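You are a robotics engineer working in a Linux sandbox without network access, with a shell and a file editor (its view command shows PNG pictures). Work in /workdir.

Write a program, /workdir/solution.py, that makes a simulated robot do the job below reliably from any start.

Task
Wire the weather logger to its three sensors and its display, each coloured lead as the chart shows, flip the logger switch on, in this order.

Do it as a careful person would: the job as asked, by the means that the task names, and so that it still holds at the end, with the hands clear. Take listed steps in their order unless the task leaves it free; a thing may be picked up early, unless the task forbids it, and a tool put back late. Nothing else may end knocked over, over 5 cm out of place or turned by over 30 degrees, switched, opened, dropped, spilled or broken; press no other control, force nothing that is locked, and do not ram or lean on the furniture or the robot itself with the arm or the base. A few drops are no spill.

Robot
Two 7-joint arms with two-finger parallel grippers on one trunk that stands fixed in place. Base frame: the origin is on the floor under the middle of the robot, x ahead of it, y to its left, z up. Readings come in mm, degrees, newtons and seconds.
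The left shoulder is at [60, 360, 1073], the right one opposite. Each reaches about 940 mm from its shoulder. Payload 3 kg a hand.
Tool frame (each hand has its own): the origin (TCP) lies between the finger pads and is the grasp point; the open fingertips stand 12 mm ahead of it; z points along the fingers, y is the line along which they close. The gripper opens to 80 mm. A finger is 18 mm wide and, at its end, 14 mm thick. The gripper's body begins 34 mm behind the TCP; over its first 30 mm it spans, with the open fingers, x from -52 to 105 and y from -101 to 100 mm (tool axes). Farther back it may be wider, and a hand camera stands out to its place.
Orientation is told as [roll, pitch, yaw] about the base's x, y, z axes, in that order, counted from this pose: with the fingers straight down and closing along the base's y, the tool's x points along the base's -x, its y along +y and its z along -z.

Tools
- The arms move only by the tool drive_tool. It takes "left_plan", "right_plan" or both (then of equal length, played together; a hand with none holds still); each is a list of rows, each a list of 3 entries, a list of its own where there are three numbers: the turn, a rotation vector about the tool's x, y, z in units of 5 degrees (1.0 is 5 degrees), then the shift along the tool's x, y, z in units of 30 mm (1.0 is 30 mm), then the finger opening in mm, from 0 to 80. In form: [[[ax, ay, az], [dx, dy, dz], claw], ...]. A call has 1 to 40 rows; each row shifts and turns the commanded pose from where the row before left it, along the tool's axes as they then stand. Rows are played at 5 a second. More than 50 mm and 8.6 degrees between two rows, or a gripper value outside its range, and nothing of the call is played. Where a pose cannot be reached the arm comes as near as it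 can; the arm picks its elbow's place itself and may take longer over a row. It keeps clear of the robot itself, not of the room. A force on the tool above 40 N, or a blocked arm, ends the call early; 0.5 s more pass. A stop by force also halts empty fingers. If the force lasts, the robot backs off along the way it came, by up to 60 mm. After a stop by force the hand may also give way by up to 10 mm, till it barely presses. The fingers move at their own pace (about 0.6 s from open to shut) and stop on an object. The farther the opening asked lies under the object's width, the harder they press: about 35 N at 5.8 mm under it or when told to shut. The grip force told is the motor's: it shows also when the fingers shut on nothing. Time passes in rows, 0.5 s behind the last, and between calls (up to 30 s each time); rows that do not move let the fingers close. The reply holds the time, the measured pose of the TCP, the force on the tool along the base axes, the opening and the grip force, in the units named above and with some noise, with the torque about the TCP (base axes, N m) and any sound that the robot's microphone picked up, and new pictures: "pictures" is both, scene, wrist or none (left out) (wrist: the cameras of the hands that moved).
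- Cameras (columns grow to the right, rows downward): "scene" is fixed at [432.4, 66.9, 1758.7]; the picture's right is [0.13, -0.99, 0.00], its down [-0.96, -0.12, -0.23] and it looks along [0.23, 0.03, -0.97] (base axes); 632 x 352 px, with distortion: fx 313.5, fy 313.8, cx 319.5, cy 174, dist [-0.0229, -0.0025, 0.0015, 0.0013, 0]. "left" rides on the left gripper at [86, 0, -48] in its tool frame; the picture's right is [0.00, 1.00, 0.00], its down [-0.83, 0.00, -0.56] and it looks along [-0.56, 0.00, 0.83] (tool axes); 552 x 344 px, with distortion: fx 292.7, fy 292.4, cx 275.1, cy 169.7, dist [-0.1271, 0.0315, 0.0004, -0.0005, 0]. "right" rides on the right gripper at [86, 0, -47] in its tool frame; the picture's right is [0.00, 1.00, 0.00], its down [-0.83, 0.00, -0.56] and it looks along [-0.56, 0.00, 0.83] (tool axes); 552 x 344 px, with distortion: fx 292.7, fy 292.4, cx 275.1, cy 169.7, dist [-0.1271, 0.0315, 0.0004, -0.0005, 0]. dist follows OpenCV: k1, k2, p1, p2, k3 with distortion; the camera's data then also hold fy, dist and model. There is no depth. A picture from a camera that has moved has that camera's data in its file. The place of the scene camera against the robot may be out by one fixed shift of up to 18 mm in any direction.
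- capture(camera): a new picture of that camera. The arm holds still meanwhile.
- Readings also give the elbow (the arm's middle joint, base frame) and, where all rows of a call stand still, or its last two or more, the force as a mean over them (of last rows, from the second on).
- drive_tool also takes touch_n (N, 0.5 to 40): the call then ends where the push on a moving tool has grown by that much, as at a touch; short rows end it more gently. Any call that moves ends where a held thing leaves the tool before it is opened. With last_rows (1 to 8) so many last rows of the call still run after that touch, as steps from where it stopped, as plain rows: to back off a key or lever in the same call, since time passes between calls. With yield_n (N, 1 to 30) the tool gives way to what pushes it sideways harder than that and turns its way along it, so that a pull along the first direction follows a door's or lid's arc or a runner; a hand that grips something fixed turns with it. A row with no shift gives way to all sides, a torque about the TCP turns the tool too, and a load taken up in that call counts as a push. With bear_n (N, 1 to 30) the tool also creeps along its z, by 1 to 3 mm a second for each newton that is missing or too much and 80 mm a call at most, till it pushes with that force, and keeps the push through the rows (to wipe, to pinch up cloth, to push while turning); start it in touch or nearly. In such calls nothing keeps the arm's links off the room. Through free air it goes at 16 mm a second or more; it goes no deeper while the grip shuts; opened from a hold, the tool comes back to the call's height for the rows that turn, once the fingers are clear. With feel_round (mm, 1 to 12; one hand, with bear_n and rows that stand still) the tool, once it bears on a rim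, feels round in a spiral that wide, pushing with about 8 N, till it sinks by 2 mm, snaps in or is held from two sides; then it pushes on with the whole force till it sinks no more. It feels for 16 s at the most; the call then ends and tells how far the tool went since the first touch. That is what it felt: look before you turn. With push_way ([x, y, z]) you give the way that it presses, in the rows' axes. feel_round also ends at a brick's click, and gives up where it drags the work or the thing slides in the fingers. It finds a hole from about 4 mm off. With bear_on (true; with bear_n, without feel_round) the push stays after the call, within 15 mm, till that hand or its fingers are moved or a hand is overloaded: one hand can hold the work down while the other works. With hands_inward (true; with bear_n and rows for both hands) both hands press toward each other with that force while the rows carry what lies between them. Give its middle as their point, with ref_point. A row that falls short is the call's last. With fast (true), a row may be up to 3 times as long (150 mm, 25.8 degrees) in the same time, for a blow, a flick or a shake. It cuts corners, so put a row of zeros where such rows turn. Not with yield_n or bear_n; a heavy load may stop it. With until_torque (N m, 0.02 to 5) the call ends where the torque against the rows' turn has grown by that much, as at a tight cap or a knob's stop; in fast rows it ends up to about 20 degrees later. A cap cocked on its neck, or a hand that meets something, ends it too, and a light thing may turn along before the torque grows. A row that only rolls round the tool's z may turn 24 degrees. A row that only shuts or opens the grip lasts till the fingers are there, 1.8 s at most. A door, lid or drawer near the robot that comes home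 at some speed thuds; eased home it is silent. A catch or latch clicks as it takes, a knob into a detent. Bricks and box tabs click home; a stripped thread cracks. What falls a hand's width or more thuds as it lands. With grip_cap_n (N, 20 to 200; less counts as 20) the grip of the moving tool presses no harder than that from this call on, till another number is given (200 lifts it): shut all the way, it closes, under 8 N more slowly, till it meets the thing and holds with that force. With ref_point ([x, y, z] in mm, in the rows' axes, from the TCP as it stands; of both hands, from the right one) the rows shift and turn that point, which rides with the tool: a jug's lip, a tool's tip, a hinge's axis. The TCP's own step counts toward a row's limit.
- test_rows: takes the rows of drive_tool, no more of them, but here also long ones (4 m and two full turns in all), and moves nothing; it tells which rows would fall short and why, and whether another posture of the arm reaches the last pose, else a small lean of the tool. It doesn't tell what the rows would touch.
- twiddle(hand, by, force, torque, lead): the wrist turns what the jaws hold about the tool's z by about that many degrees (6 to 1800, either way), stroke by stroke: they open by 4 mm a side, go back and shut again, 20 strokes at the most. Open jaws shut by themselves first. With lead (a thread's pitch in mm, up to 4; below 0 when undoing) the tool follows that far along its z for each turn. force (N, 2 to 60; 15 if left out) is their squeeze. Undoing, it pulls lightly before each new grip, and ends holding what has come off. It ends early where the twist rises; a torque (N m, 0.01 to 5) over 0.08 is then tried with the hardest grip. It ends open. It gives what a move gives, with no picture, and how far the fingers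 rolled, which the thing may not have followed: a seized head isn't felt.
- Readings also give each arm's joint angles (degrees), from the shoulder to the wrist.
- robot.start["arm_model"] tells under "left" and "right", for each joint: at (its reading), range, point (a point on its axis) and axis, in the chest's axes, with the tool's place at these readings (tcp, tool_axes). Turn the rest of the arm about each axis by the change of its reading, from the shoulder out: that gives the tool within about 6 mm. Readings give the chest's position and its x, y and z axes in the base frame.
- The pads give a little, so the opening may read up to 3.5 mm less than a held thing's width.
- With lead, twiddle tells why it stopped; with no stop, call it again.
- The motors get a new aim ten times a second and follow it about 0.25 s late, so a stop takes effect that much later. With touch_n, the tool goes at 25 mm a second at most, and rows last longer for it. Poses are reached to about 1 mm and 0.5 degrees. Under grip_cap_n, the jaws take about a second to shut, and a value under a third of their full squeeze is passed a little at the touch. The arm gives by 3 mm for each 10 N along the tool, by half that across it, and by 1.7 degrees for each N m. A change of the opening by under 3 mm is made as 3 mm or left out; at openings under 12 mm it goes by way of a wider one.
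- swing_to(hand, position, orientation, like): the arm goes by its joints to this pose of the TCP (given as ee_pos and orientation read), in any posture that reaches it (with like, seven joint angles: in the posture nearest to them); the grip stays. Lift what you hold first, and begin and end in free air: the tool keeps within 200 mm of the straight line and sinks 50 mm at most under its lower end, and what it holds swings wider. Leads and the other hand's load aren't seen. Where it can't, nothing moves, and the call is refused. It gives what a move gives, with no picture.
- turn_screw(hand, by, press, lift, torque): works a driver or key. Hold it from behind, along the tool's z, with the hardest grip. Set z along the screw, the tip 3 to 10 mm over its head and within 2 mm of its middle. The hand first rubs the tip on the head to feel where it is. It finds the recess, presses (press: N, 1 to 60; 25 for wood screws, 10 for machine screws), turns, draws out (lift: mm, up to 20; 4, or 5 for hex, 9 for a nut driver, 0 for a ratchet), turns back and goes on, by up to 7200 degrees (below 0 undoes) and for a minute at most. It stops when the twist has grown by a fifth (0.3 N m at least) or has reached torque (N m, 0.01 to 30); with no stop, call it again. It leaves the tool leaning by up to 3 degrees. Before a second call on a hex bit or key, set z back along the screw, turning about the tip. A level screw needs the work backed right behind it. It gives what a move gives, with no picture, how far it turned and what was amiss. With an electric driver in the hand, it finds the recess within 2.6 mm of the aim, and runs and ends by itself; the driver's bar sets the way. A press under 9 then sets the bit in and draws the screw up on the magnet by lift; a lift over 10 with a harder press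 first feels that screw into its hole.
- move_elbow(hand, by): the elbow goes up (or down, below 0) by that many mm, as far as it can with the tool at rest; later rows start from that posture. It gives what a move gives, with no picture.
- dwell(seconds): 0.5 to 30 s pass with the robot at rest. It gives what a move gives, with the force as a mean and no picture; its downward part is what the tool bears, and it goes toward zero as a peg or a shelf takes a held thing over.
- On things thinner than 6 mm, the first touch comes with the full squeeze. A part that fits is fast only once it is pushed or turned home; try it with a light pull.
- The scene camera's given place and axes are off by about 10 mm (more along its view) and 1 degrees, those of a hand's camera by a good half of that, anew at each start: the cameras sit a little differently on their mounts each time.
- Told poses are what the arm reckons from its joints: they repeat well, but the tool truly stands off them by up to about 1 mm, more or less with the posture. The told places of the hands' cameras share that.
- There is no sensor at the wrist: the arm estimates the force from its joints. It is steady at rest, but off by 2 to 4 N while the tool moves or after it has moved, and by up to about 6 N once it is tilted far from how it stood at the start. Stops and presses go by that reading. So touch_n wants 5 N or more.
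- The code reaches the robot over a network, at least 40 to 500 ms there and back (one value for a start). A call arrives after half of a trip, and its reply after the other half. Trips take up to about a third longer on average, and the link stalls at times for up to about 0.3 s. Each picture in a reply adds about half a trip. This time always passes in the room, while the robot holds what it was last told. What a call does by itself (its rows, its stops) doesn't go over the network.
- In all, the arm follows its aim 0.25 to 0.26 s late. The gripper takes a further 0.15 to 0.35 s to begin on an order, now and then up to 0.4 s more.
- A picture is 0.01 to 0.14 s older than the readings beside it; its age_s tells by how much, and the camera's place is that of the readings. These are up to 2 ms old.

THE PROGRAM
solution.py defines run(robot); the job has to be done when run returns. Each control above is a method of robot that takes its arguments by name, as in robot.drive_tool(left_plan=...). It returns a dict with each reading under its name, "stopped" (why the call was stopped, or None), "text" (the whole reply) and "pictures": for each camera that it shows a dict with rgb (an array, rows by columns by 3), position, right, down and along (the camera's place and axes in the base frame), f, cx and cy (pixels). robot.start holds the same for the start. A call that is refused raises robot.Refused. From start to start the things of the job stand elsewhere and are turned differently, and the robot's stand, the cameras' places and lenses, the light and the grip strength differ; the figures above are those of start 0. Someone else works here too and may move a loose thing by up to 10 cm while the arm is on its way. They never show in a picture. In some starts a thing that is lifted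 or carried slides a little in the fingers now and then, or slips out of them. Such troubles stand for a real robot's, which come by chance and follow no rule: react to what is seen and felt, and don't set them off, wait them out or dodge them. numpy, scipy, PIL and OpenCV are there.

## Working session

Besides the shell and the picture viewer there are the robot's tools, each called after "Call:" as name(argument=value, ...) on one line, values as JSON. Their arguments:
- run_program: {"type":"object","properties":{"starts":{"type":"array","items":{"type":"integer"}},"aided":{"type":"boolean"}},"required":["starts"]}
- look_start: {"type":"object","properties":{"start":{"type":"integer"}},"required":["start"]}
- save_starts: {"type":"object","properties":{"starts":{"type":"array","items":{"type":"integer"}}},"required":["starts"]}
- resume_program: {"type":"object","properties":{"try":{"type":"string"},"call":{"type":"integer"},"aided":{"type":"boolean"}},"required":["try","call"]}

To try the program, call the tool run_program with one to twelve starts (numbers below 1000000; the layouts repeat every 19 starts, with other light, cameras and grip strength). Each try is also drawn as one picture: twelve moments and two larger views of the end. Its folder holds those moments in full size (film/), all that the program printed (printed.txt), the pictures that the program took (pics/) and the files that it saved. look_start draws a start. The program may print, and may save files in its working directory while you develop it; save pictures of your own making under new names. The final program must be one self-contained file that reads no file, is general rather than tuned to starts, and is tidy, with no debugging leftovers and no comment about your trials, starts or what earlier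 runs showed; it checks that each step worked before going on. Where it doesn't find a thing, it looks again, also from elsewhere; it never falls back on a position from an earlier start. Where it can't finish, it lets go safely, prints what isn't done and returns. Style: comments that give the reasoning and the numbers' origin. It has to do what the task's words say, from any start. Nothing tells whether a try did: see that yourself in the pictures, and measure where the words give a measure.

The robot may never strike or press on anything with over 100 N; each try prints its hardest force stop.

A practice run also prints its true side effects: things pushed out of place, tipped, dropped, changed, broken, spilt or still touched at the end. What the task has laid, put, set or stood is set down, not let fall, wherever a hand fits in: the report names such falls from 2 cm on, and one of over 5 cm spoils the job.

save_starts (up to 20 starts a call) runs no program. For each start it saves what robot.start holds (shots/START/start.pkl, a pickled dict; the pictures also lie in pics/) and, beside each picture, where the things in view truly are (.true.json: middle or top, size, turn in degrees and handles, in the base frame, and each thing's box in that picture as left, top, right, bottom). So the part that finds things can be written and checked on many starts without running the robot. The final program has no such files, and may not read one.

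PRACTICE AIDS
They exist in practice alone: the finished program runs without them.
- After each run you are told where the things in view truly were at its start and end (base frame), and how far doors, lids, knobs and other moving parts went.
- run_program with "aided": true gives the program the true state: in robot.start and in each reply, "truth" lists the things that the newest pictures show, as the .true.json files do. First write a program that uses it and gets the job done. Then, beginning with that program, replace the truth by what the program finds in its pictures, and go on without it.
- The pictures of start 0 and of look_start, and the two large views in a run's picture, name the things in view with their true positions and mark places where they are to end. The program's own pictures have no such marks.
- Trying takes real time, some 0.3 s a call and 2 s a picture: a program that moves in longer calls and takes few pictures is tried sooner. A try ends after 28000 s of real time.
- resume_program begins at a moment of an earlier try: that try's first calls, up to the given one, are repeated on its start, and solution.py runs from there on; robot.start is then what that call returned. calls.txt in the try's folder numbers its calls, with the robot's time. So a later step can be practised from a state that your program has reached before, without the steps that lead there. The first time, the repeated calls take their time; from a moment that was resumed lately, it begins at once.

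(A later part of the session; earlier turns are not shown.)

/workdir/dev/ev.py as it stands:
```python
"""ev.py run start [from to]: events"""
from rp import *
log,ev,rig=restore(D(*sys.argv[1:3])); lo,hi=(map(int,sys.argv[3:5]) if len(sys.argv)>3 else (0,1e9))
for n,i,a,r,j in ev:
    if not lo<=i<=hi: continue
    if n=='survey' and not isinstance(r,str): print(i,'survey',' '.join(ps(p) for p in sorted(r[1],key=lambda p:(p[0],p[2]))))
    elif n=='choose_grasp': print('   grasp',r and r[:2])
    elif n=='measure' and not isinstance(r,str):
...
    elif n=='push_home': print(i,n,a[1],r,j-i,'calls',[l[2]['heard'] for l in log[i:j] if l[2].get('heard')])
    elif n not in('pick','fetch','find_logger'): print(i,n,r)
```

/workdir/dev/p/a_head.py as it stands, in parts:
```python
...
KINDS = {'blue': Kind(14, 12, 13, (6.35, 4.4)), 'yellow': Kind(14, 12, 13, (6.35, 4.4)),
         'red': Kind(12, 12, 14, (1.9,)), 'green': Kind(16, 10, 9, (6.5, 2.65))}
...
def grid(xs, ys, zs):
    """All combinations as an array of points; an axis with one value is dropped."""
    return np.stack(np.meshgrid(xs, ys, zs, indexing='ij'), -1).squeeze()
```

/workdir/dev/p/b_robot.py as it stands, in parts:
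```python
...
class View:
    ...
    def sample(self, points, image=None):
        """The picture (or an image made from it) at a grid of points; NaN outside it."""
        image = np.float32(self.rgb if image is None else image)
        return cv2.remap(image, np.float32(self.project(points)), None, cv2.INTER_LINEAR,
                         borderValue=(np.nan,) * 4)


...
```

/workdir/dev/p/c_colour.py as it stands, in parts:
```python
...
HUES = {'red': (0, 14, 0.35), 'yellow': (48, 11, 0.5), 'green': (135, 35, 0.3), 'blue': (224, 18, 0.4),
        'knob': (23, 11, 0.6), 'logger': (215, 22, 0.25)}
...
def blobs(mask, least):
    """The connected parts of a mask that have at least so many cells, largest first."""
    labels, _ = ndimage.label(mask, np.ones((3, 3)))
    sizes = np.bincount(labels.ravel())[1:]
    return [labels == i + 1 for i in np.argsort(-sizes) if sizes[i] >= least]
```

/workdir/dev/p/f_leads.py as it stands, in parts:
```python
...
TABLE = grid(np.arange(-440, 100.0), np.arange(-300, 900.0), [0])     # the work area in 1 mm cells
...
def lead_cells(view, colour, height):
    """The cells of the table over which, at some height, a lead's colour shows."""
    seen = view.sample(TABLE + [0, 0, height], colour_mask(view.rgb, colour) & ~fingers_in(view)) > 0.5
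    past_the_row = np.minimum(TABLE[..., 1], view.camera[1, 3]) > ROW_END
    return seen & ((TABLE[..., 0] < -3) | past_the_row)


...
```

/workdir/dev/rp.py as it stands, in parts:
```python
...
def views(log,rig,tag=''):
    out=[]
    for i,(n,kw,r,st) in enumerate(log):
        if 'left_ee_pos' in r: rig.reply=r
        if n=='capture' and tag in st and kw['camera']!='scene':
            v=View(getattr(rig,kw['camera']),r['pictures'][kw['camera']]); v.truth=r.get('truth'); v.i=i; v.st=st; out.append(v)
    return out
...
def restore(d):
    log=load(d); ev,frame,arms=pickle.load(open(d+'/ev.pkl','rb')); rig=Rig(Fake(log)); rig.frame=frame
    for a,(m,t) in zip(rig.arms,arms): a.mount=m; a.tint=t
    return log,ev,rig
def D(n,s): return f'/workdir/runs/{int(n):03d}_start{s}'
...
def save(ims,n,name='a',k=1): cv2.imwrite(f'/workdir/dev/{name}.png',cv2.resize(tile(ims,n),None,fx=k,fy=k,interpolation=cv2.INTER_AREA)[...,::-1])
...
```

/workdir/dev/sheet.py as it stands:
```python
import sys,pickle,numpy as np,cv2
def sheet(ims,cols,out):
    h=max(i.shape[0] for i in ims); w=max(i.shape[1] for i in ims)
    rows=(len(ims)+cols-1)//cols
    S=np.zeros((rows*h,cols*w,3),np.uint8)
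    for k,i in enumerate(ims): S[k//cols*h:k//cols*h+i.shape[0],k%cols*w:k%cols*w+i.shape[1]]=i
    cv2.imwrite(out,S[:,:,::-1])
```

```bash
cd /workdir && cat dev/p/h_wiring.py dev/p/i_main.py; cat dev/H.py dev/F.py dev/ed.py dev/e.sh dev/top.py
```

```text
# ---------------------------------------------------------------- plugging in

CORRIDOR_X = -270.0     # the loops of wired leads reach 200 mm from the devices
# Offsets (left, up) at which a socket is tried. It catches a plug from 1 mm off, and the fingers
# centre a plug sideways but let it tip, so height comes first.
TRIES = [(0, 0), (0, 1.2), (0, -1.2), (1.1, 0), (-1.1, 0), (0, 2.5), (0, -2.5)]
FEEL_N, PUSH_N = 8.0, 28.0      # a plug slides in with about 4 N, and snaps home with up to 25 N
HOME_GAP = 2.5                  # seated plugs measure up to 1.8 mm; the catch begins 3 to 4 mm out


def arm_for(rig, socket):
    return rig.left if socket[1] > 0 else rig.right


def seated_plug(colour, socket):
    return Plug(colour, -BODY / 2, socket[1], socket[2], 0.0)


def sight_sockets(rig, wiring):
    """Measure each socket from where its arm will stand to plug it, which cancels that arm's error."""
    sockets = [(place, KINDS[colour].hole) for colour, places in wiring.items() for place in places]
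    for arm in rig.arms:
        own = sorted((s for s in sockets if arm_for(rig, s[0]) is arm), key=lambda socket: abs(socket[0][1]))
        travel(arm, [(FREE_X, own[0][0][1], 110, 0, 0)], 50)
        for place, hole in own:
            for x, z in ((-55, 60), (-70, 70), (-60, 50)):
                arm.move((x, place[1], z, 32, 0), pace=CARRY)
                seen = find_socket(arm.look(), place, hole, 4.0)
                if seen is not None:
                    place[:] = seen
                    break
            else:
                raise Trouble('a socket does not show where the chart has it')
        rest(arm)


def push_home(arm, colour, mouth):
    """Feel a held plug into its socket and push it home. At the mouth pose its nose meets the face."""
    nose = KINDS[colour].nose
    for left, up in TRIES:
        before = shifted(mouth, -4, left, up)
        if not arm.move(before, touch_n=GUARD_N):       # the plug has slid forward in the fingers
            break
        arm.settle(before)
        check_held(arm, colour)
        arm.move(shifted(arm.pose, x=10), pace=1.0, touch_n=FEEL_N)
        if arm.pose[0] - mouth[0] > 1.2:
            arm.move(shifted(arm.pose, x=nose + 5), pace=1.5, touch_n=PUSH_N)
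            if 'snap' in str(arm.rig.reply.get('heard')) or arm.pose[0] - mouth[0] > nose - 1:
                return
        arm.move(shifted(arm.pose, x=before[0] - arm.pose[0]), pace=SLOW)
    raise Trouble(f'the {colour} plug did not go into its socket')


def let_go(arm, colour):
    arm.grip(KINDS[colour].width + 12)
    arm.move(shifted(arm.pose, x=-25, z=40), pace=CARRY)


def plug_in(rig, scene, plug, socket, tethered):
    """Take a plug to its socket; tells whether there was a way to."""
    kind = KINDS[plug.colour]
    y, level = socket[1], socket[2] - kind.height / 2
    route = [Stop(plug.x, plug.y, plug.heading), Stop(plug.x, plug.y, plug.heading, level, True)]
    if not tethered and plug.y > y + 250:       # round the loops of the wired leads
        route.append(Stop(CORRIDOR_X, y + 200, -90, level, True))
    route += [Stop(CORRIDOR_X + 50, y, 0, level, True), Stop(-80, y, 0, level), Stop(-BODY / 2, y, 0, level)]
    choice = choose_grasp([arm_for(rig, socket)], scene, plug, WIRING_GRASPS, route)
    if choice:
        arm, grasp, _ = choice
        *way, home = hand_way(grasp, route)
        mouth = shifted(home, x=-kind.nose, z=pick(plug, *choice))
        carry(arm, plug.colour, [*way, shifted(mouth, x=-15)])
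        push_home(arm, plug.colour, mouth)
        let_go(arm, plug.colour)
    return bool(choice)


def standing_out(view, colour, socket):
    """The gap between a plug's body and its device; infinite where the socket holds no such plug.

    Along the plug's top its colour ends where its body does. The logger is blue too, but only
    half as strongly as the blue plug.
    """
    xs = np.arange(-24, 8, 0.25)
    top, beside = (view.sample(socket + grid(xs, ys, [KINDS[colour].height / 2]))
                   for ys in (np.linspace(-4, 4, 9), [-14, -13, 13, 14]))
    strength, around = ((colour_mask(rgb, colour) * np.nan_to_num(np.ptp(rgb, axis=-1))) for rgb in (top, beside))
    body = xs < -16     # covered by the body as long as the nose is in the socket at all
    level = 0.6 * np.median(strength[body])
    if (strength[body] > level).mean() < 0.75 or np.median(around[body]) >= level:
        return np.inf
    ends = xs[(strength.mean(1) < level) & ~body]
    return -ends[0] if len(ends) else np.inf


def secure(rig, colour, socket):
    """Look whether a plug is home, push it on if it stands out, and note the outcome in rig.wired."""
    arm, plug, kind = arm_for(rig, socket), seated_plug(colour, socket), KINDS[colour]
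    rig.wired.discard(plug)
    for x, z in ((-75, 125), (-85, 115), (-80, 135)):
        travel(arm, [(x, plug.y, z, 5, 0)], kind.width + 12)
        gap = standing_out(arm.look(), colour, socket)
        if gap < HOME_GAP:
            rig.wired.add(plug)
            return
        if gap < kind.nose:
            pose, = hand_way(WIRING_GRASPS[0], [Stop(plug.x - gap, plug.y, 0, plug.z - kind.height / 2)])
            if arm.move(shifted(pose, x=-15, z=25), pose, touch_n=GUARD_N):
                arm.settle(pose)
                arm.grip(0)
                arm.move(shifted(arm.pose, x=gap + 8), pace=1.5, touch_n=PUSH_N)
            let_go(arm, colour)


def fetch(rig, scene, plug, socket, tether):
    """Move a plug toward a free place from which it can be taken to its socket."""
    if tether is None:
        round_the_loops = [Stop(CORRIDOR_X, plug.y - 60, -90)] * bool(plug.y > ROW_END and plug.x > FREE_X - 50)
        routes = [[*round_the_loops, Stop(CORRIDOR_X, socket[1] + left, -50)] for left in (90, 20)]
    else:
        routes = [[Stop(CORRIDOR_X, tether[1] + left, heading)] for left, heading in ((160, 95), (100, 60))]
    # A plug that is hemmed in gets free when its nearest neighbours, or it, are towed away.
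    near = [other for other in scene.plugs if other.colour != plug.colour and apart(other, plug) < 60]
    if not (any(shift_plug(rig, scene, plug, *route) for route in routes)
            or any(tow_plug(rig, scene, other) for other in [*near, plug]) or rake_plug(rig, scene, plug)):
        rig.failed.clear()
        raise Trouble(f'no way to take the {plug.colour} plug')


def wire_lead(rig, colour, sockets):
    """Plug in both ends of a lead: the right plug first and to the right, so that it doesn't cross itself."""
    for _ in range(14):
        filled = [socket for socket in sockets if seated_plug(colour, socket) in rig.wired]
        empty = [socket for socket in sockets if seated_plug(colour, socket) not in rig.wired]
        if not empty:
            return
        socket = min(empty, key=lambda socket: socket[1])
        with attempt(rig):
            scene = survey(rig, {colour: len(empty)})
            plugs = plugs_of(scene, colour)
            if len(plugs) < len(empty) and check_sockets(rig, {colour: empty}):
                continue        # a plug had stayed in its socket as it slipped from the fingers
            if not plugs:
                raise Trouble(f'no loose {colour} plug shows')
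            if plug_in(rig, scene, plugs[0], socket, bool(filled)):
                secure(rig, colour, socket)
            else:
                fetch(rig, scene, plugs[0], socket, filled[0] if filled else None)
    raise Trouble(f'the {colour} lead could not be wired')


def check_sockets(rig, wiring):
    """Secure the plugs of these sockets one after the other; gives how many are home."""
    pairs = sorted(((colour, socket) for colour in wiring for socket in wiring[colour]), key=lambda p: abs(p[1][1]))
    for arm in rig.arms:
        own = [pair for pair in pairs if arm_for(rig, pair[1]) is arm]
        if own:
            travel(arm, [(FREE_X, own[0][1][1], 150, 0, 0)], arm.claw)
            for colour, socket in own:
                secure(rig, colour, socket)
            rest(arm)
    return sum(seated_plug(*pair) in rig.wired for pair in pairs)


def wire_all(rig, wiring):
    """Wire the sensors and then the display, and look at all plugs again once the last is in."""
    *sensors, display = wiring
    # From right to left, each lead is laid over the wired ones or beside them, never under them.
    order = [*sorted(sensors, key=lambda colour: wiring[colour][0, 1]), display]
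    for _ in range(3):
        for colour in order:
            wire_lead(rig, colour, wiring[colour])
        with attempt(rig):
            if check_sockets(rig, wiring) == 2 * len(wiring):
                return
    raise Trouble('not all plugs stay in their sockets')


# ---------------------------------------------------------------- the switch, and the whole job

def knob_travel(rig):
    """How far the knob has slid toward ON."""
    for arm, y in ((rig.right, KNOB_OFF[1] - KNOB_TRAVEL / 2), (rig.left, KNOB_OFF[1])):
        travel(arm, [(-80, y, ABOVE_ALL, 10, 0)], OPEN)
        lid = KNOB_OFF + grid(np.arange(-25, 25, 0.5), np.arange(-45, 25, 0.5), [0])
        knob = blobs(colour_mask(arm.look().sample(lid), 'knob'), 500)
        rest(arm)
        if knob:
            return KNOB_OFF[1] - lid[knob[0]][:, 1].mean()
    raise Trouble('the switch does not show')


def push_knob(rig):
    """Push the knob to the right with the side of the shut fingers, the hand standing across the row."""
    x, y, _ = KNOB_OFF
    for arm, heading in ((rig.left, -90), (rig.right, 90), (rig.right, -90)):
        # Half the knob, half a finger and 6 mm of air to its left; the fingertips 4 mm over the lid.
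        start = np.array([x, y + 8 + 9 + 6, BOX_TOP + 4 + 12, 0, heading])
        end = shifted(start, y=-6 - KNOB_TRAVEL - 4)        # the arm gives by up to 4 mm
        way = way_in(arm, [shifted(start, z=40), start, end], 0)
        if way and clearance([start, end], 0) > 3:
            travel(arm, way, 0)
            if not arm.move(start, touch_n=GUARD_N):
                raise Trouble('the hand touched something at the switch')
            arm.move(end, pace=2.0, touch_n=32)             # a switch takes up to 25 N
            arm.move(shifted(arm.pose, y=10), shifted(arm.pose, y=10, z=40), pace=CARRY)
            return
    raise Trouble('the switch is out of reach')


def switch_on(rig):
    for _ in range(5):
        with attempt(rig):
            if knob_travel(rig) > KNOB_TRAVEL - 2.5:
                return
            push_knob(rig)
    raise Trouble('the switch did not go to ON')


def run(robot):
    rig = Rig(robot)
    try:
        find_logger(rig)
        wiring = read_chart(rig)
        calibrate(rig, wiring)
        for arm in rig.arms:
            rest(arm)
        sight_sockets(rig, wiring)
        clear_front(rig)
        wire_all(rig, wiring)
        switch_on(rig)
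        print('Done: all eight plugs are home and the logger is on.')
    except (Trouble, robot.Refused) as trouble:
        # Plugs are handled only within attempts, which end with the hands empty.
        print(f'Not done: {trouble}. {len(rig.wired)} of 8 plugs are home, and the logger is not on.')


# ======== dev harness
import pickle as _pk, time as _tm
class _Log:
    def __init__(s, robot):
        s._r = robot; s.start = robot.start; s.Refused = robot.Refused; s.log = [('start', {}, s._slim(robot.start), '')]; s.ev = []
    def _slim(s, r):
        r = dict(r); r.pop('arm_model', None); return r
    def __getattr__(s, name):
        def f(**kw):
            import sys
            fr = sys._getframe(1); st = []
            while fr and fr.f_code.co_name != 'run':
                if fr.f_code.co_name[0] not in '<_': st.append(fr.f_code.co_name)
                fr = fr.f_back
            r = getattr(s._r, name)(**kw); s.log.append((name, kw, s._slim(r), '/'.join(st[::-1]))); return r
        return f
def _plain(x):
    if isinstance(x, Arm): return x.side
    if isinstance(x, Scene): return ('scene', _plain(x.plugs))
    if isinstance(x, (list, tuple)): return [_plain(y) for y in x]
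    if isinstance(x, dict): return {k: _plain(v) for k, v in x.items()}
    if isinstance(x, np.ndarray): return x.round(2).tolist() if x.size < 50 else '..'
    if isinstance(x, (float, np.floating)): return round(float(x), 2)
    if isinstance(x, (bool, np.bool_)): return bool(x)
    if isinstance(x, (str, int, type(None))): return x
    return '.'
def _trace(name):
    g = globals()[name]
    def _f(*a, **k):
        global _RIG
        if isinstance(a[0], Rig): _RIG = a[0]
        e = [name, len(LOG.log), _plain(a), None, None]; LOG.ev.append(e)
        try:
            r = g(*a, **k); e[3] = _plain(r); return r
        except Exception as x:
            e[3] = 'EXC ' + str(x); raise
        finally: e[4] = len(LOG.log)
    globals()[name] = _f
for _n in 'find_logger survey choose_grasp measure pick shift_plug rake_plug push_home plug_in fetch switch_on standing_out knob_travel tow_plug is_crossed'.split():
    if _n in globals(): _trace(_n)
_run = run
def run(robot):
    global LOG
    LOG = _Log(robot); t0 = _tm.time()
    try: _run(LOG)
    finally:
        _pk.dump(LOG.log, open('log.pkl', 'wb'))
        _pk.dump((LOG.ev, _RIG.frame, [(a.mount, a.tint) for a in _RIG.arms]), open('ev.pkl', 'wb'))


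# ======== dev fault injection
_carry, _push, _run0 = carry, push_home, run
_budget = [6]
def _drop(arm, colour, what):
    _budget[0] -= 1
    print('INJECT', what, colour, np.int32(arm.pose).tolist(), 'call', len(LOG.log))
    arm.grip(arm.opening + 8); arm.move(shifted(arm.pose, x=-3, z=22)); arm.grip(0); check_held(arm, colour)
def carry(arm, colour, way, **o):
    if _budget[0] and RNG.random() < (0.08 if o else 0.22):
        k = RNG.integers(2, len(way)) if len(way) > 2 else 1
        _carry(arm, colour, [*way[:k], way[k - 1] + RNG.random() * (way[k] - way[k - 1])], **o)
        _drop(arm, colour, 'carry')
    _carry(arm, colour, way, **o)
def push_home(arm, colour, mouth):
    r = RNG.random()
    if _budget[0] and r < 0.2:
        arm.move(shifted(mouth, -4)); _drop(arm, colour, 'mouth')
    if _budget[0] and r < 0.35:
        b = shifted(mouth, -4); arm.move(b); arm.settle(b); arm.move(shifted(arm.pose, x=10), pace=1.0, touch_n=FEEL_N)
        if r < 0.28: arm.move(shifted(arm.pose, x=KINDS[colour].nose / 3), pace=1.0, touch_n=12)
        _drop(arm, colour, 'half in')
    _push(arm, colour, mouth)
def run(robot):
    global RNG
    RNG = np.random.default_rng(int(robot.start['pictures']['scene']['rgb'].sum()))
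    _run0(robot)
import glob
def sub(part,*pairs):
    p=glob.glob(f'/workdir/dev/p/{part}_*.py')[0]; s=open(p).read()
    for a,b in zip(pairs[::2],pairs[1::2]):
        assert s.count(a)==1,(s.count(a),a)
        s=s.replace(a,b)
    open(p,'w').write(s)
#!/bin/sh
# e.sh run start [lo hi]: short events
python3 /workdir/dev/ev.py "$@" 2>&1 | grep -v '^   grasp\|measure [a-z](\| False$' | uniq -f1 | cut -c1-170
"""top.py run start call...: bird's-eye maps of the surveys that begin at/after these calls -> dev/a.png"""
from rp import *
log,ev,rig=restore(D(*sys.argv[1:3])); V=views(log,rig,'survey'); ims=[]
G=grid(np.arange(60,-420,-1.5),np.arange(900,-290,-1.5),[2])
for i in map(int,sys.argv[3:]):
    a,b=[v for v in V if v.i>=i][:2]; A,B=a.sample(G),b.sample(G)
    m=(G[...,1]>250)[...,None]; im=np.where(m,A,B); im=np.uint8(np.clip(np.nan_to_num(im),0,255)); cv2.putText(im,str(i),(5,20),0,.6,(255,255,255),2); ims.append(im)
save(ims,2)
```

```bash
cd /workdir && cat dev/rp.py && ls && ls runs* 2>/dev/null | head -60; sh dev/e.sh 014 69 | head -50
```

```text
"""offline helpers: load solution parts + logs"""
import glob,pickle,sys,numpy as np,cv2
from sheet import sheet
exec(''.join(open(f).read() for f in sorted(glob.glob('/workdir/dev/p/*.py'))))
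class Fake:
    Refused=Exception
    def __init__(s,log): s.log=log; s.start=log[0][2]; s.i=0
    def __getattr__(s,name):
        def f(**kw):
            s.i+=1
            while s.log[s.i][0]!=name: s.i+=1
            return s.log[s.i][2]
        return f
def load(d): return pickle.load(open(d+'/log.pkl','rb'))
def dirs(*ns): return [d for n in ns for d in sorted(glob.glob(f'/workdir/runs/{n:03d}_*'),key=lambda d:int(d.split('start')[1]))]
def views(log,rig,tag=''):
    out=[]
    for i,(n,kw,r,st) in enumerate(log):
        if 'left_ee_pos' in r: rig.reply=r
        if n=='capture' and tag in st and kw['camera']!='scene':
            v=View(getattr(rig,kw['camera']),r['pictures'][kw['camera']]); v.truth=r.get('truth'); v.i=i; v.st=st; out.append(v)
    return out
def true_frame(d):
    import json
    s=int(d.split('start')[1])%19
    sw=[t for t in json.load(open(f'/workdir/shots/{s}/pics/000_scene.true.json'))['things'] if 'switch' in t['name']][0]['centre']
    return transform(np.eye(3),[sw[0]-27,sw[1]+42.5,730])
def up(v): return np.ascontiguousarray(np.clip(v.rgb,0,255).astype(np.uint8)[::-1,::-1])
TPlug=namedtuple('TPlug','colour x y z heading pitch')
def true_plugs(truth,frame):
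    out=[]
    for t in truth or []:
        if t['name'].endswith('plug'):
            c=t['name'].split()[0]; h=wrapped(t['yaw']+90); p=apply(np.linalg.inv(frame),t['centre']); p[:2]+=(5-KINDS[c].nose/2)*direction(h)
            out.append(TPlug(c,*p,h,t.get('tilt',0)-90))
    return out
def perr(p,T):
    T=[t for t in T if t.colour==p.colour]
    if not T: return np.full(4,np.nan)
    t=min(T,key=lambda t:np.hypot(t.x-p.x,t.y-p.y)); d=np.array([p.x-t.x,p.y-t.y])
    return np.array([d@direction(t.heading),d@direction(t.heading+90),p.z-t.z,wrapped(p.heading-t.heading)])
def crop(v,p,r=40,k=4,mask=True):
    c=v.project(np.array(p[1:4])); M=np.float32([[k,0,(r-c[0])*k],[0,k,(r-c[1])*k]])
    im=cv2.warpAffine(np.clip(v.rgb,0,255).astype(np.uint8),M,(2*r*k,2*r*k),flags=cv2.INTER_CUBIC)
    if mask:
        m=cv2.warpAffine(np.float32(colour_mask(v.rgb,p.colour)),M,(2*r*k,2*r*k))>.5
        im[m&~ndimage.binary_erosion(m)]=(255,0,255)
    for part in plug_parts(p.colour):
        o=outline(v,apply(plug_matrix(p),part)); cv2.polylines(im,[np.int32((o-c+r)*k+.5)],True,(255,255,255),1)
    return im[::-1,::-1]
np.set_printoptions(suppress=True,precision=2,linewidth=200)
def restore(d):
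    log=load(d); ev,frame,arms=pickle.load(open(d+'/ev.pkl','rb')); rig=Rig(Fake(log)); rig.frame=frame
    for a,(m,t) in zip(rig.arms,arms): a.mount=m; a.tint=t
    return log,ev,rig
def D(n,s): return f'/workdir/runs/{int(n):03d}_start{s}'
def ps(p): return f"{p[0][0]}({p[1]:.0f},{p[2]:.0f},{p[4]:.0f})"
def tile(ims,n):
    ims=list(ims)+[0*ims[0]]*(-len(ims)%n); return np.vstack([np.hstack(ims[i:i+n]) for i in range(0,len(ims),n)])
def save(ims,n,name='a',k=1): cv2.imwrite(f'/workdir/dev/{name}.png',cv2.resize(tile(ims,n),None,fx=k,fy=k,interpolation=cv2.INTER_AREA)[...,::-1])
def view_at(run,s,i):
    log,ev,rig=restore(D(run,s)); return [v for v in views(log,rig) if v.i>=i][0]
__pycache__
dev
pics
runs
shots
solution.py
start0
002_start0
003_start0
004_start1
005_start8
006_start27
007_start0
007_start10
007_start11
007_start12
007_start13
007_start16
007_start17
007_start2
007_start4
007_start6
008_start1
009_start13
009_start3
009_start5
010_start3
010_start5
010_start7
011_start3
011_start5
011_start7
011_start9
012_start19
012_start21
012_start23
012_start25
012_start29
012_start30
013_start38
013_start40
013_start42
013_start44
013_start48
013_start49
013_start53
014_start57
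014_start65
014_start68
014_start69
014_start75
46 survey b(-193,-227,-85) b(-226,176,93) g(-50,-246,-89) g(-50,158,85) r(-41,-171,-76) r(-134,222,105) y(-87,-132,-98) y(-74,261,100)
51 shift_plug b(-226,176,93) [-290  780   90] True
64 survey b(-272,377,-85) b(-289,780,89) g(-50,-246,-89) g(-51,158,85) r(-42,-171,-77) r(-133,222,106) y(-87,-133,-99) y(-75,260,101)
75 is_crossed True
75 rake_plug r(-42,-171,-77) True
82 survey b(-272,378,-85) b(-290,780,90) g(-146,-239,-88) g(-52,150,81) r(-137,-170,-94) r(-135,222,105) y(-146,-126,-111) y(-74,260,100)
87 is_crossed True
87 shift_plug r(-137,-170,-94) [-220 -139 -110] True
99 survey b(-272,379,-85) b(-289,781,89) g(-147,-241,-92) g(-52,149,80) r(-222,-145,-125) r(-134,221,105) y(-151,-128,-99) y(-75,260,99)
105 shift_plug r(-134,221,105) [-220  780   90] True
119 survey b(-272,379,-85) b(-290,780,89) g(-147,-240,-93) g(-52,149,81) r(-242,383,-120) r(-222,780,90) y(-208,271,-83) y(-50,342,-58)
124 rake_plug g(-52,149,81) True
134 survey b(-272,378,-85) b(-290,780,90) g(-148,-240,-96) g(-143,158,100) r(-242,383,-118) r(-222,779,91) y(-208,270,-83) y(-51,341,-58)
139 shift_plug g(-143,158,100) [-80 780  90] True
153 survey b(-272,378,-85) b(-290,780,89) g(-111,378,-96) g(-82,781,88) r(-242,383,-119) r(-222,779,91) y(-208,271,-83) y(-51,345,-61)
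158 survey b(-272,378,-85) b(-290,780,90) g(-110,378,-96) g(-81,781,88) r(-242,383,-118) r(-222,779,91) y(-208,270,-83) y(-50,345,-61)
163 survey b(-272,378,-85) b(-290,781,89) g(-111,377,-96) g(-81,781,88) r(-242,383,-119) r(-222,780,90) y(-208,271,-82) y(-51,345,-61)
168 survey b(-272,378,-85) b(-290,780,89) g(-111,377,-96) g(-81,781,89) r(-241,383,-118) r(-222,779,90) y(-208,271,-82) y(-51,345,-61)
173 survey b(-272,378,-85) b(-290,780,90) g(-110,378,-97) g(-81,781,88) r(-242,383,-118) r(-222,780,91) y(-208,271,-82) y(-51,345,-60)
178 survey b(-272,378,-85) b(-290,780,89) g(-110,377,-96) g(-81,781,88) r(-241,383,-118) r(-222,779,90) y(-208,271,-82) y(-51,345,-61)
183 survey b(-272,378,-84) b(-290,780,90) g(-110,377,-96) g(-81,781,88) r(-241,383,-119) r(-222,779,91) y(-208,270,-82) y(-51,345,-61)
188 survey b(-272,378,-85) b(-290,780,90) g(-110,377,-96) g(-81,780,88) r(-242,383,-118) r(-222,779,91) y(-208,270,-82) y(-51,345,-61)
193 survey b(-272,378,-85) b(-290,780,89) g(-110,378,-96) g(-81,781,88) r(-241,383,-117) r(-222,779,90) y(-207,270,-82) y(-50,345,-60)
198 survey b(-271,378,-85) b(-290,780,90) g(-110,378,-96) g(-81,781,88) r(-241,383,-118) r(-222,780,90) y(-207,270,-82) y(-50,345,-61)
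203 survey b(-272,378,-85) b(-290,780,90) g(-111,378,-96) g(-81,781,88) r(-242,383,-118) r(-222,779,90) y(-208,271,-82) y(-51,346,-60)
208 survey b(-272,378,-85) b(-290,780,90) g(-111,378,-96) g(-81,781,88) r(-242,383,-119) r(-222,779,90) y(-208,271,-83) y(-51,345,-61)
213 survey b(-271,379,-84) b(-289,780,89) g(-110,378,-96) g(-81,781,88) r(-241,383,-119) r(-221,780,91) y(-207,271,-83) y(-51,345,-61)
218 survey b(-272,378,-85) b(-290,781,90) g(-111,378,-96) g(-81,781,88) r(-242,383,-118) r(-222,779,91) y(-208,271,-82) y(-51,345,-61)
```

```bash
cd /workdir && cat dev/ev.py dev/sv.py dev/slide.py dev/pic.py; ls shots | head -30
```

```text
"""ev.py run start [from to]: events"""
from rp import *
log,ev,rig=restore(D(*sys.argv[1:3])); lo,hi=(map(int,sys.argv[3:5]) if len(sys.argv)>3 else (0,1e9))
for n,i,a,r,j in ev:
    if not lo<=i<=hi: continue
    if n=='survey' and not isinstance(r,str): print(i,'survey',' '.join(ps(p) for p in sorted(r[1],key=lambda p:(p[0],p[2]))))
    elif n=='choose_grasp': print('   grasp',r and r[:2])
    elif n=='measure' and not isinstance(r,str):
        T=true_plugs(log[j-1][2].get('truth'),rig.frame); print('   measure',ps(r),'err',perr(Plug(*r[:5]),T))
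    elif n in('shift_plug','rake_plug','plug_in','tow_plug'): print(i,n,ps(a[2]),*([np.int32(a[-1][:3])] if n=='shift_plug' and np.ndim(a[-1])==1 else []),r)
    elif n=='push_home': print(i,n,a[1],r,j-i,'calls',[l[2]['heard'] for l in log[i:j] if l[2].get('heard')])
    elif n not in('pick','fetch','find_logger'): print(i,n,r)
"""sv.py runs: survey detection vs truth, stray colour cells"""
from rp import *
from multiprocessing import Pool
def one(d):
    log,ev,rig=restore(d); out=[]; O=[]; n=0; miss=[]; bad=[]; stray={c:0 for c in KINDS}
    for v in views(log,rig,'survey')[:44]:
        T=true_plugs(v.truth,rig.frame)
        for c in KINDS:
            F=find_plugs(v,c)
            for p in F:
                e=perr(p,T); n+=1; O.append(fit_plug(v,p)[0])
                if not(np.abs(e[:2]).max()<7 and abs(e[3])<10): bad.append((v.i,ps(p),e.round().tolist()))
            for t in T:
                if t.colour==c and t.z<20 and abs(t.y-v.camera[1,3])<265 and not any(apart(t,p)<10 for p in F): miss.append((v.i,ps(t)))
            if v.arm.side=='right' and not any(t['name'].startswith(c) for t in v.truth): stray[c]=max(stray[c],int(lead_cells(v,c,2).sum()))
    return d[-8:],n,np.percentile(O,[0,5,50]).round(2),'bad',bad[:5],'miss',len(miss),miss[:6],stray
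with Pool(4) as P:
    for r in P.map(one,dirs(*map(int,sys.argv[1:]))): print(*r)
"""slide.py run [starts]: change of the held plug's true place in the tool frame during each hold"""
from rp import *
np.set_printoptions(precision=1)
for d in ([D(sys.argv[1],s) for s in sys.argv[2:]] or dirs(int(sys.argv[1]))):
    log,ev,rig=restore(d); hold={}
    for i,(n,kw,r,st) in enumerate(log):
        if n!='drive_tool': continue
        rig.reply=r
        if r['stopped'] and 'left the tool' in r['stopped']: print(d[-8:],i,'LOST',st.split('/')[-4:-2])
        for a in rig.arms:
            if a.side+'_plan' not in kw: continue
            held=kw[a.side+'_plan'][-1][2]==0 and a.opening>5
            T=[t for t in true_plugs(r.get('truth'),rig.frame) if np.linalg.norm(np.array(t[1:4])-a.pose[:3])<30]
            if held and T:
                p=np.array([*apply(np.linalg.inv(a.tool),T[0][1:4]),abs(T[0].pitch)+a.pose[3]])
                if a.side in hold and (np.linalg.norm((p-hold[a.side])[:3])>1.9): print(d[-8:],i,T[0].colour,st.split('/')[-4:-2],hold[a.side],'->',p)
                hold[a.side]=p
            elif not held: hold.pop(a.side,None)
"""pic.py run:start:call ... -> dev/a.png (first capture at/after call)"""
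from rp import *
save([up(view_at(*map(int,a.split(':')))) for a in sys.argv[1:]],2 if len(sys.argv)>2 else 1)
0
1
10
11
12
13
14
15
16
17
18
19
2
3
4
5
6
7
8
9
```

```bash
cd /workdir && python3 dev/top.py 014 69 46 99 119 153
```

```text
(no output)
```

View /workdir/dev/a.png

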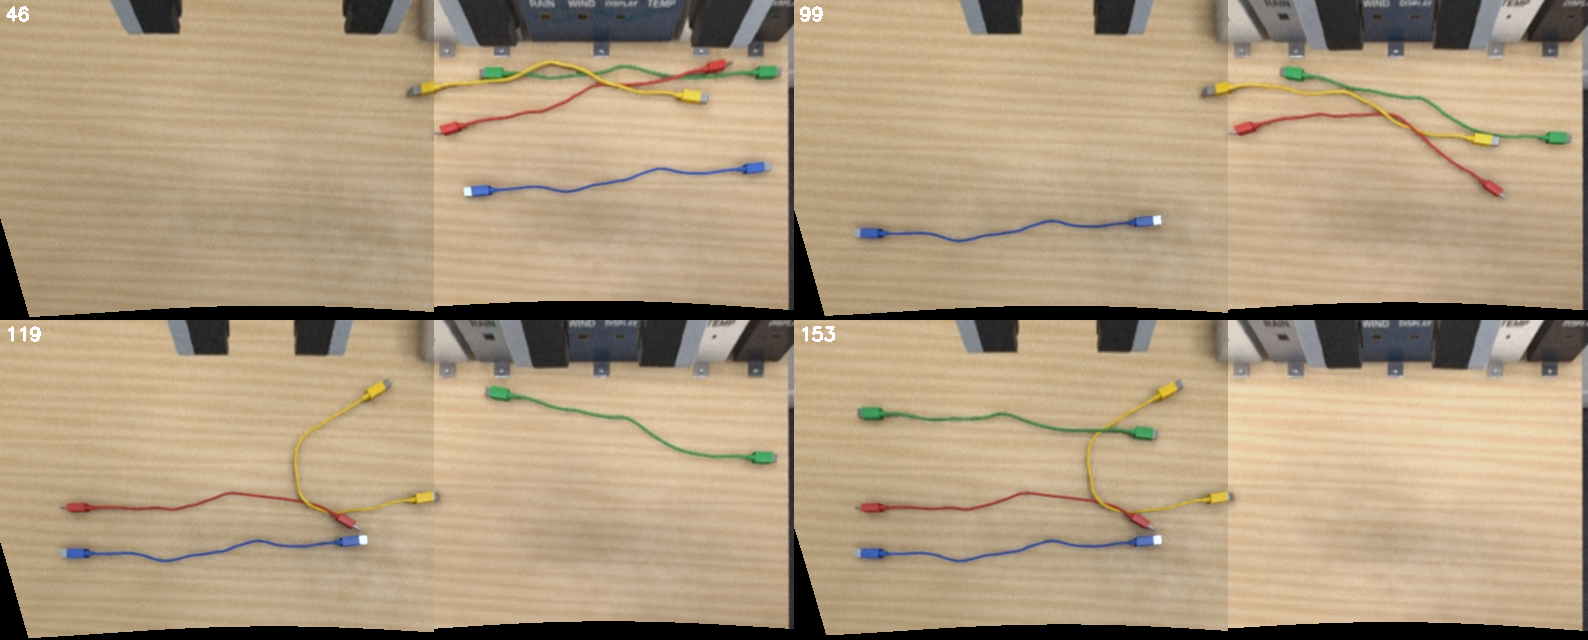

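```bash
cd /workdir/dev && cat > t1.py <<'EOF'
from rp import *
ims=[]
G=grid(np.arange(20,-300,-1.6),np.arange(350,-290,-1.6),[2])
for run,s in ((13,38),(13,40),(11,3),(13,42),(11,5),(13,44),(11,7),(14,65),(11,9),(13,48),(13,49),(14,69),(13,53),(14,75),(14,57),(14,68)):
    log,ev,rig=restore(D(run,s)); a,b=views(log,rig,'survey')[:2]
    n={c[0]:[int(x.sum()) for x in blobs(lead_cells(a,c,2)|lead_cells(b,c,2),25)] for c in KINDS}
    print(s%19,n)
    im=np.where((G[...,1]>250)[...,None],a.sample(G),b.sample(G)); im=np.uint8(np.clip(np.nan_to_num(im),0,255)); cv2.putText(im,str(s%19),(5,20),0,.6,(255,255,255),2); ims.append(im)
save(ims,4)
EOF
python3 t1.py
```

```text
0 {'b': [733, 465, 94, 49], 'y': [3370], 'r': [2621], 'g': [1194, 673, 71, 67, 49, 45, 36, 28, 28, 28]}
2 {'b': [547, 445], 'y': [2188, 1256], 'r': [1321, 816, 267, 34, 27], 'g': [734, 706, 110, 83]}
3 {'b': [2099], 'y': [3949], 'r': [3015], 'g': [2656]}
4 {'b': [1993], 'y': [4070], 'r': [2930], 'g': [2631]}
5 {'b': [754, 684, 324], 'y': [3860], 'r': [2690], 'g': [1474, 987]}
6 {'b': [589, 446, 39, 31, 28], 'y': [3807], 'r': [2690], 'g': [715, 612, 62, 47, 41]}
7 {'b': [1113, 720], 'y': [3684], 'r': [2788], 'g': [2449]}
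8 {'b': [570, 494, 32], 'y': [2196, 848], 'r': [2655], 'g': [741, 712, 85]}
9 {'b': [2353], 'y': [4010], 'r': [3120], 'g': [2989]}
10 {'b': [614, 490, 44], 'y': [3666], 'r': [2506], 'g': [992, 688, 78, 31, 27]}
11 {'b': [1914], 'y': [3417, 968], 'r': [2710], 'g': [1395, 1279]}
12 {'b': [570, 513, 96], 'y': [4321], 'r': [1573, 671, 329], 'g': [941, 628, 76, 60, 28]}
15 {'b': [1851], 'y': [4047], 'r': [2775], 'g': [1206, 1161, 134]}
18 {'b': [678, 508, 79, 59, 29], 'y': [1785, 1474], 'r': [2626], 'g': [820, 711, 43, 41, 32, 26]}
0 {'b': [581, 434, 25], 'y': [3374], 'r': [1412, 727, 50], 'g': [825, 601]}
11 {'b': [2060], 'y': [3238, 580], 'r': [2872], 'g': [1433, 687, 521]}
```

View /workdir/dev/a.png

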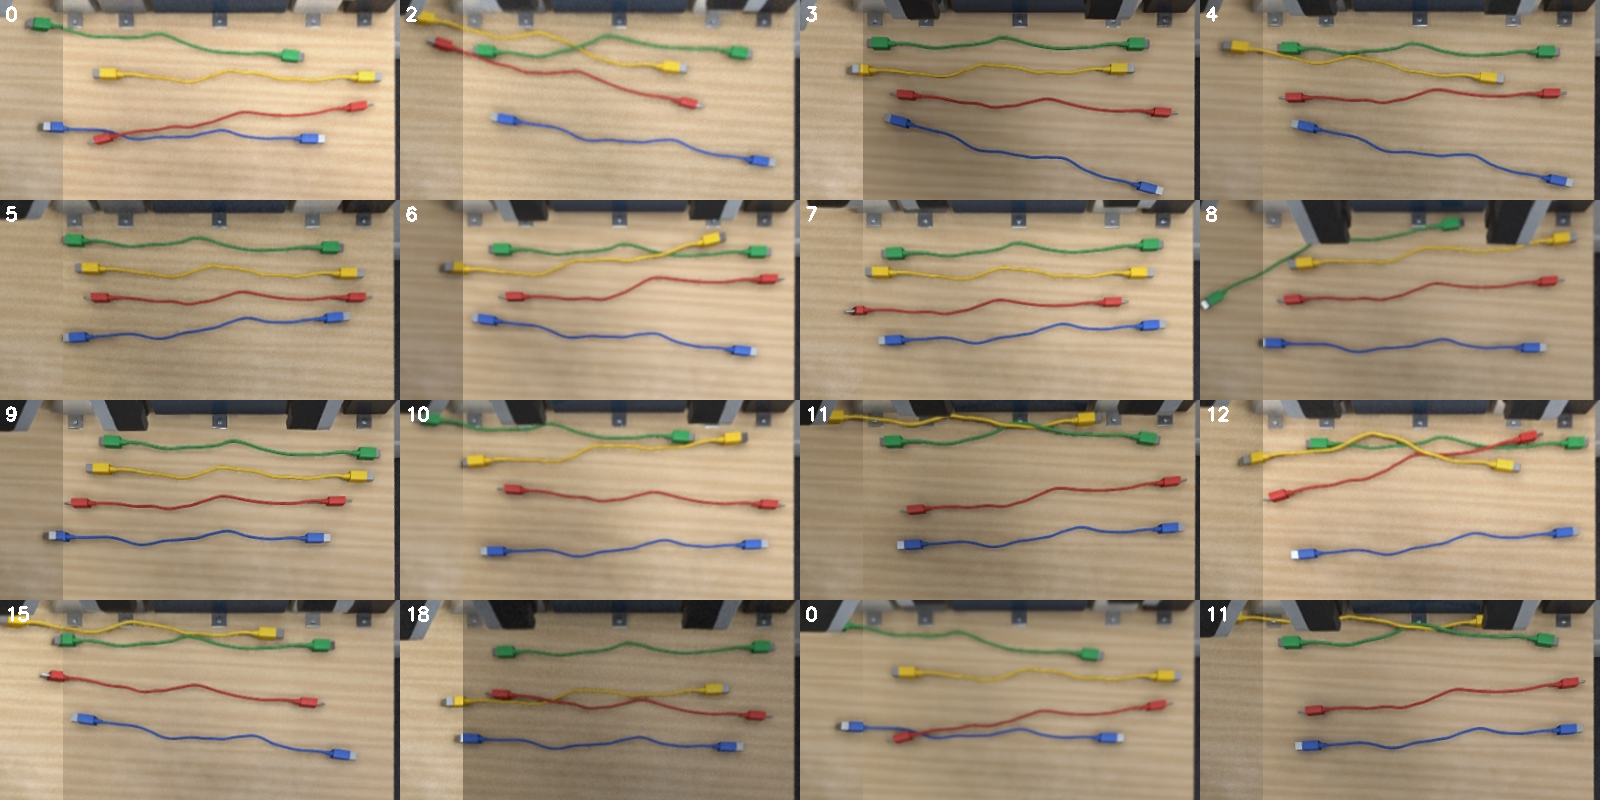

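```bash
cd /workdir/dev && cat > t1.py <<'EOF'
from rp import *
HUES['green cord']=(125,50,0.22); HUES['blue cord']=(228,22,0.2); HUES['red cord']=HUES['red']; HUES['yellow cord']=HUES['yellow']
ims=[]; COL={'red':(255,0,0),'green':(0,200,0),'blue':(60,90,255),'yellow':(255,230,0)}
def under(cells,colour):
    others = ndimage.binary_dilation(np.any([c for k, c in cells.items() if k != colour], 0), iterations=4)
    labels, _ = ndimage.label(cells[colour] | others, np.ones((3,3)))
    groups = [labels[piece][0] for piece in blobs(cells[colour], 60)]
    return len(set(groups)) < len(groups)
for run,s in ((13,38),(13,40),(11,3),(13,42),(11,5),(13,44),(11,7),(14,65),(11,9),(13,48),(13,49),(14,69),(13,53),(14,75),(14,57),(14,68),(12,21),(12,25),(12,29),(12,30)):
    log,ev,rig=restore(D(run,s)); a,b=views(log,rig,'survey')[:2]
    C={c:lead_cells(a,c+' cord',2)|lead_cells(b,c+' cord',2) for c in KINDS}
    print(s%19,[c for c in C if under(C,c)],{c[0]:int(C[c][:,700:].sum()) for c in C})
    im=np.zeros(TABLE.shape,np.uint8)
    for c in C: im[C[c]]=COL[c]
    im=cv2.resize(np.ascontiguousarray(im[460:140:-1,650:10:-1]),(400,200),interpolation=cv2.INTER_AREA); cv2.putText(im,str(s%19),(5,190),0,.6,(255,255,255),2); im[0]=im[:,0]=128; ims.append(im)
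save(ims,4)
EOF
python3 t1.py
```

```text
0 ['blue'] {'b': 0, 'y': 0, 'r': 0, 'g': 0}
2 ['yellow'] {'b': 0, 'y': 0, 'r': 0, 'g': 0}
3 [] {'b': 0, 'y': 0, 'r': 0, 'g': 0}
4 [] {'b': 0, 'y': 0, 'r': 0, 'g': 0}
5 [] {'b': 0, 'y': 0, 'r': 0, 'g': 0}
6 ['green'] {'b': 0, 'y': 0, 'r': 0, 'g': 0}
7 [] {'b': 0, 'y': 0, 'r': 0, 'g': 0}
8 [] {'b': 0, 'y': 0, 'r': 0, 'g': 0}
9 [] {'b': 0, 'y': 0, 'r': 0, 'g': 0}
10 [] {'b': 0, 'y': 0, 'r': 0, 'g': 0}
11 ['yellow', 'green'] {'b': 0, 'y': 0, 'r': 0, 'g': 0}
12 ['red', 'green'] {'b': 0, 'y': 0, 'r': 0, 'g': 0}
15 [] {'b': 0, 'y': 0, 'r': 0, 'g': 0}
18 ['yellow'] {'b': 0, 'y': 0, 'r': 0, 'g': 0}
0 ['blue'] {'b': 0, 'y': 0, 'r': 0, 'g': 0}
11 ['yellow', 'green'] {'b': 0, 'y': 0, 'r': 0, 'g': 0}
2 ['yellow'] {'b': 0, 'y': 0, 'r': 0, 'g': 0}
6 ['green'] {'b': 0, 'y': 0, 'r': 0, 'g': 0}
10 [] {'b': 0, 'y': 0, 'r': 0, 'g': 0}
11 ['yellow', 'green'] {'b': 0, 'y': 0, 'r': 0, 'g': 0}
```

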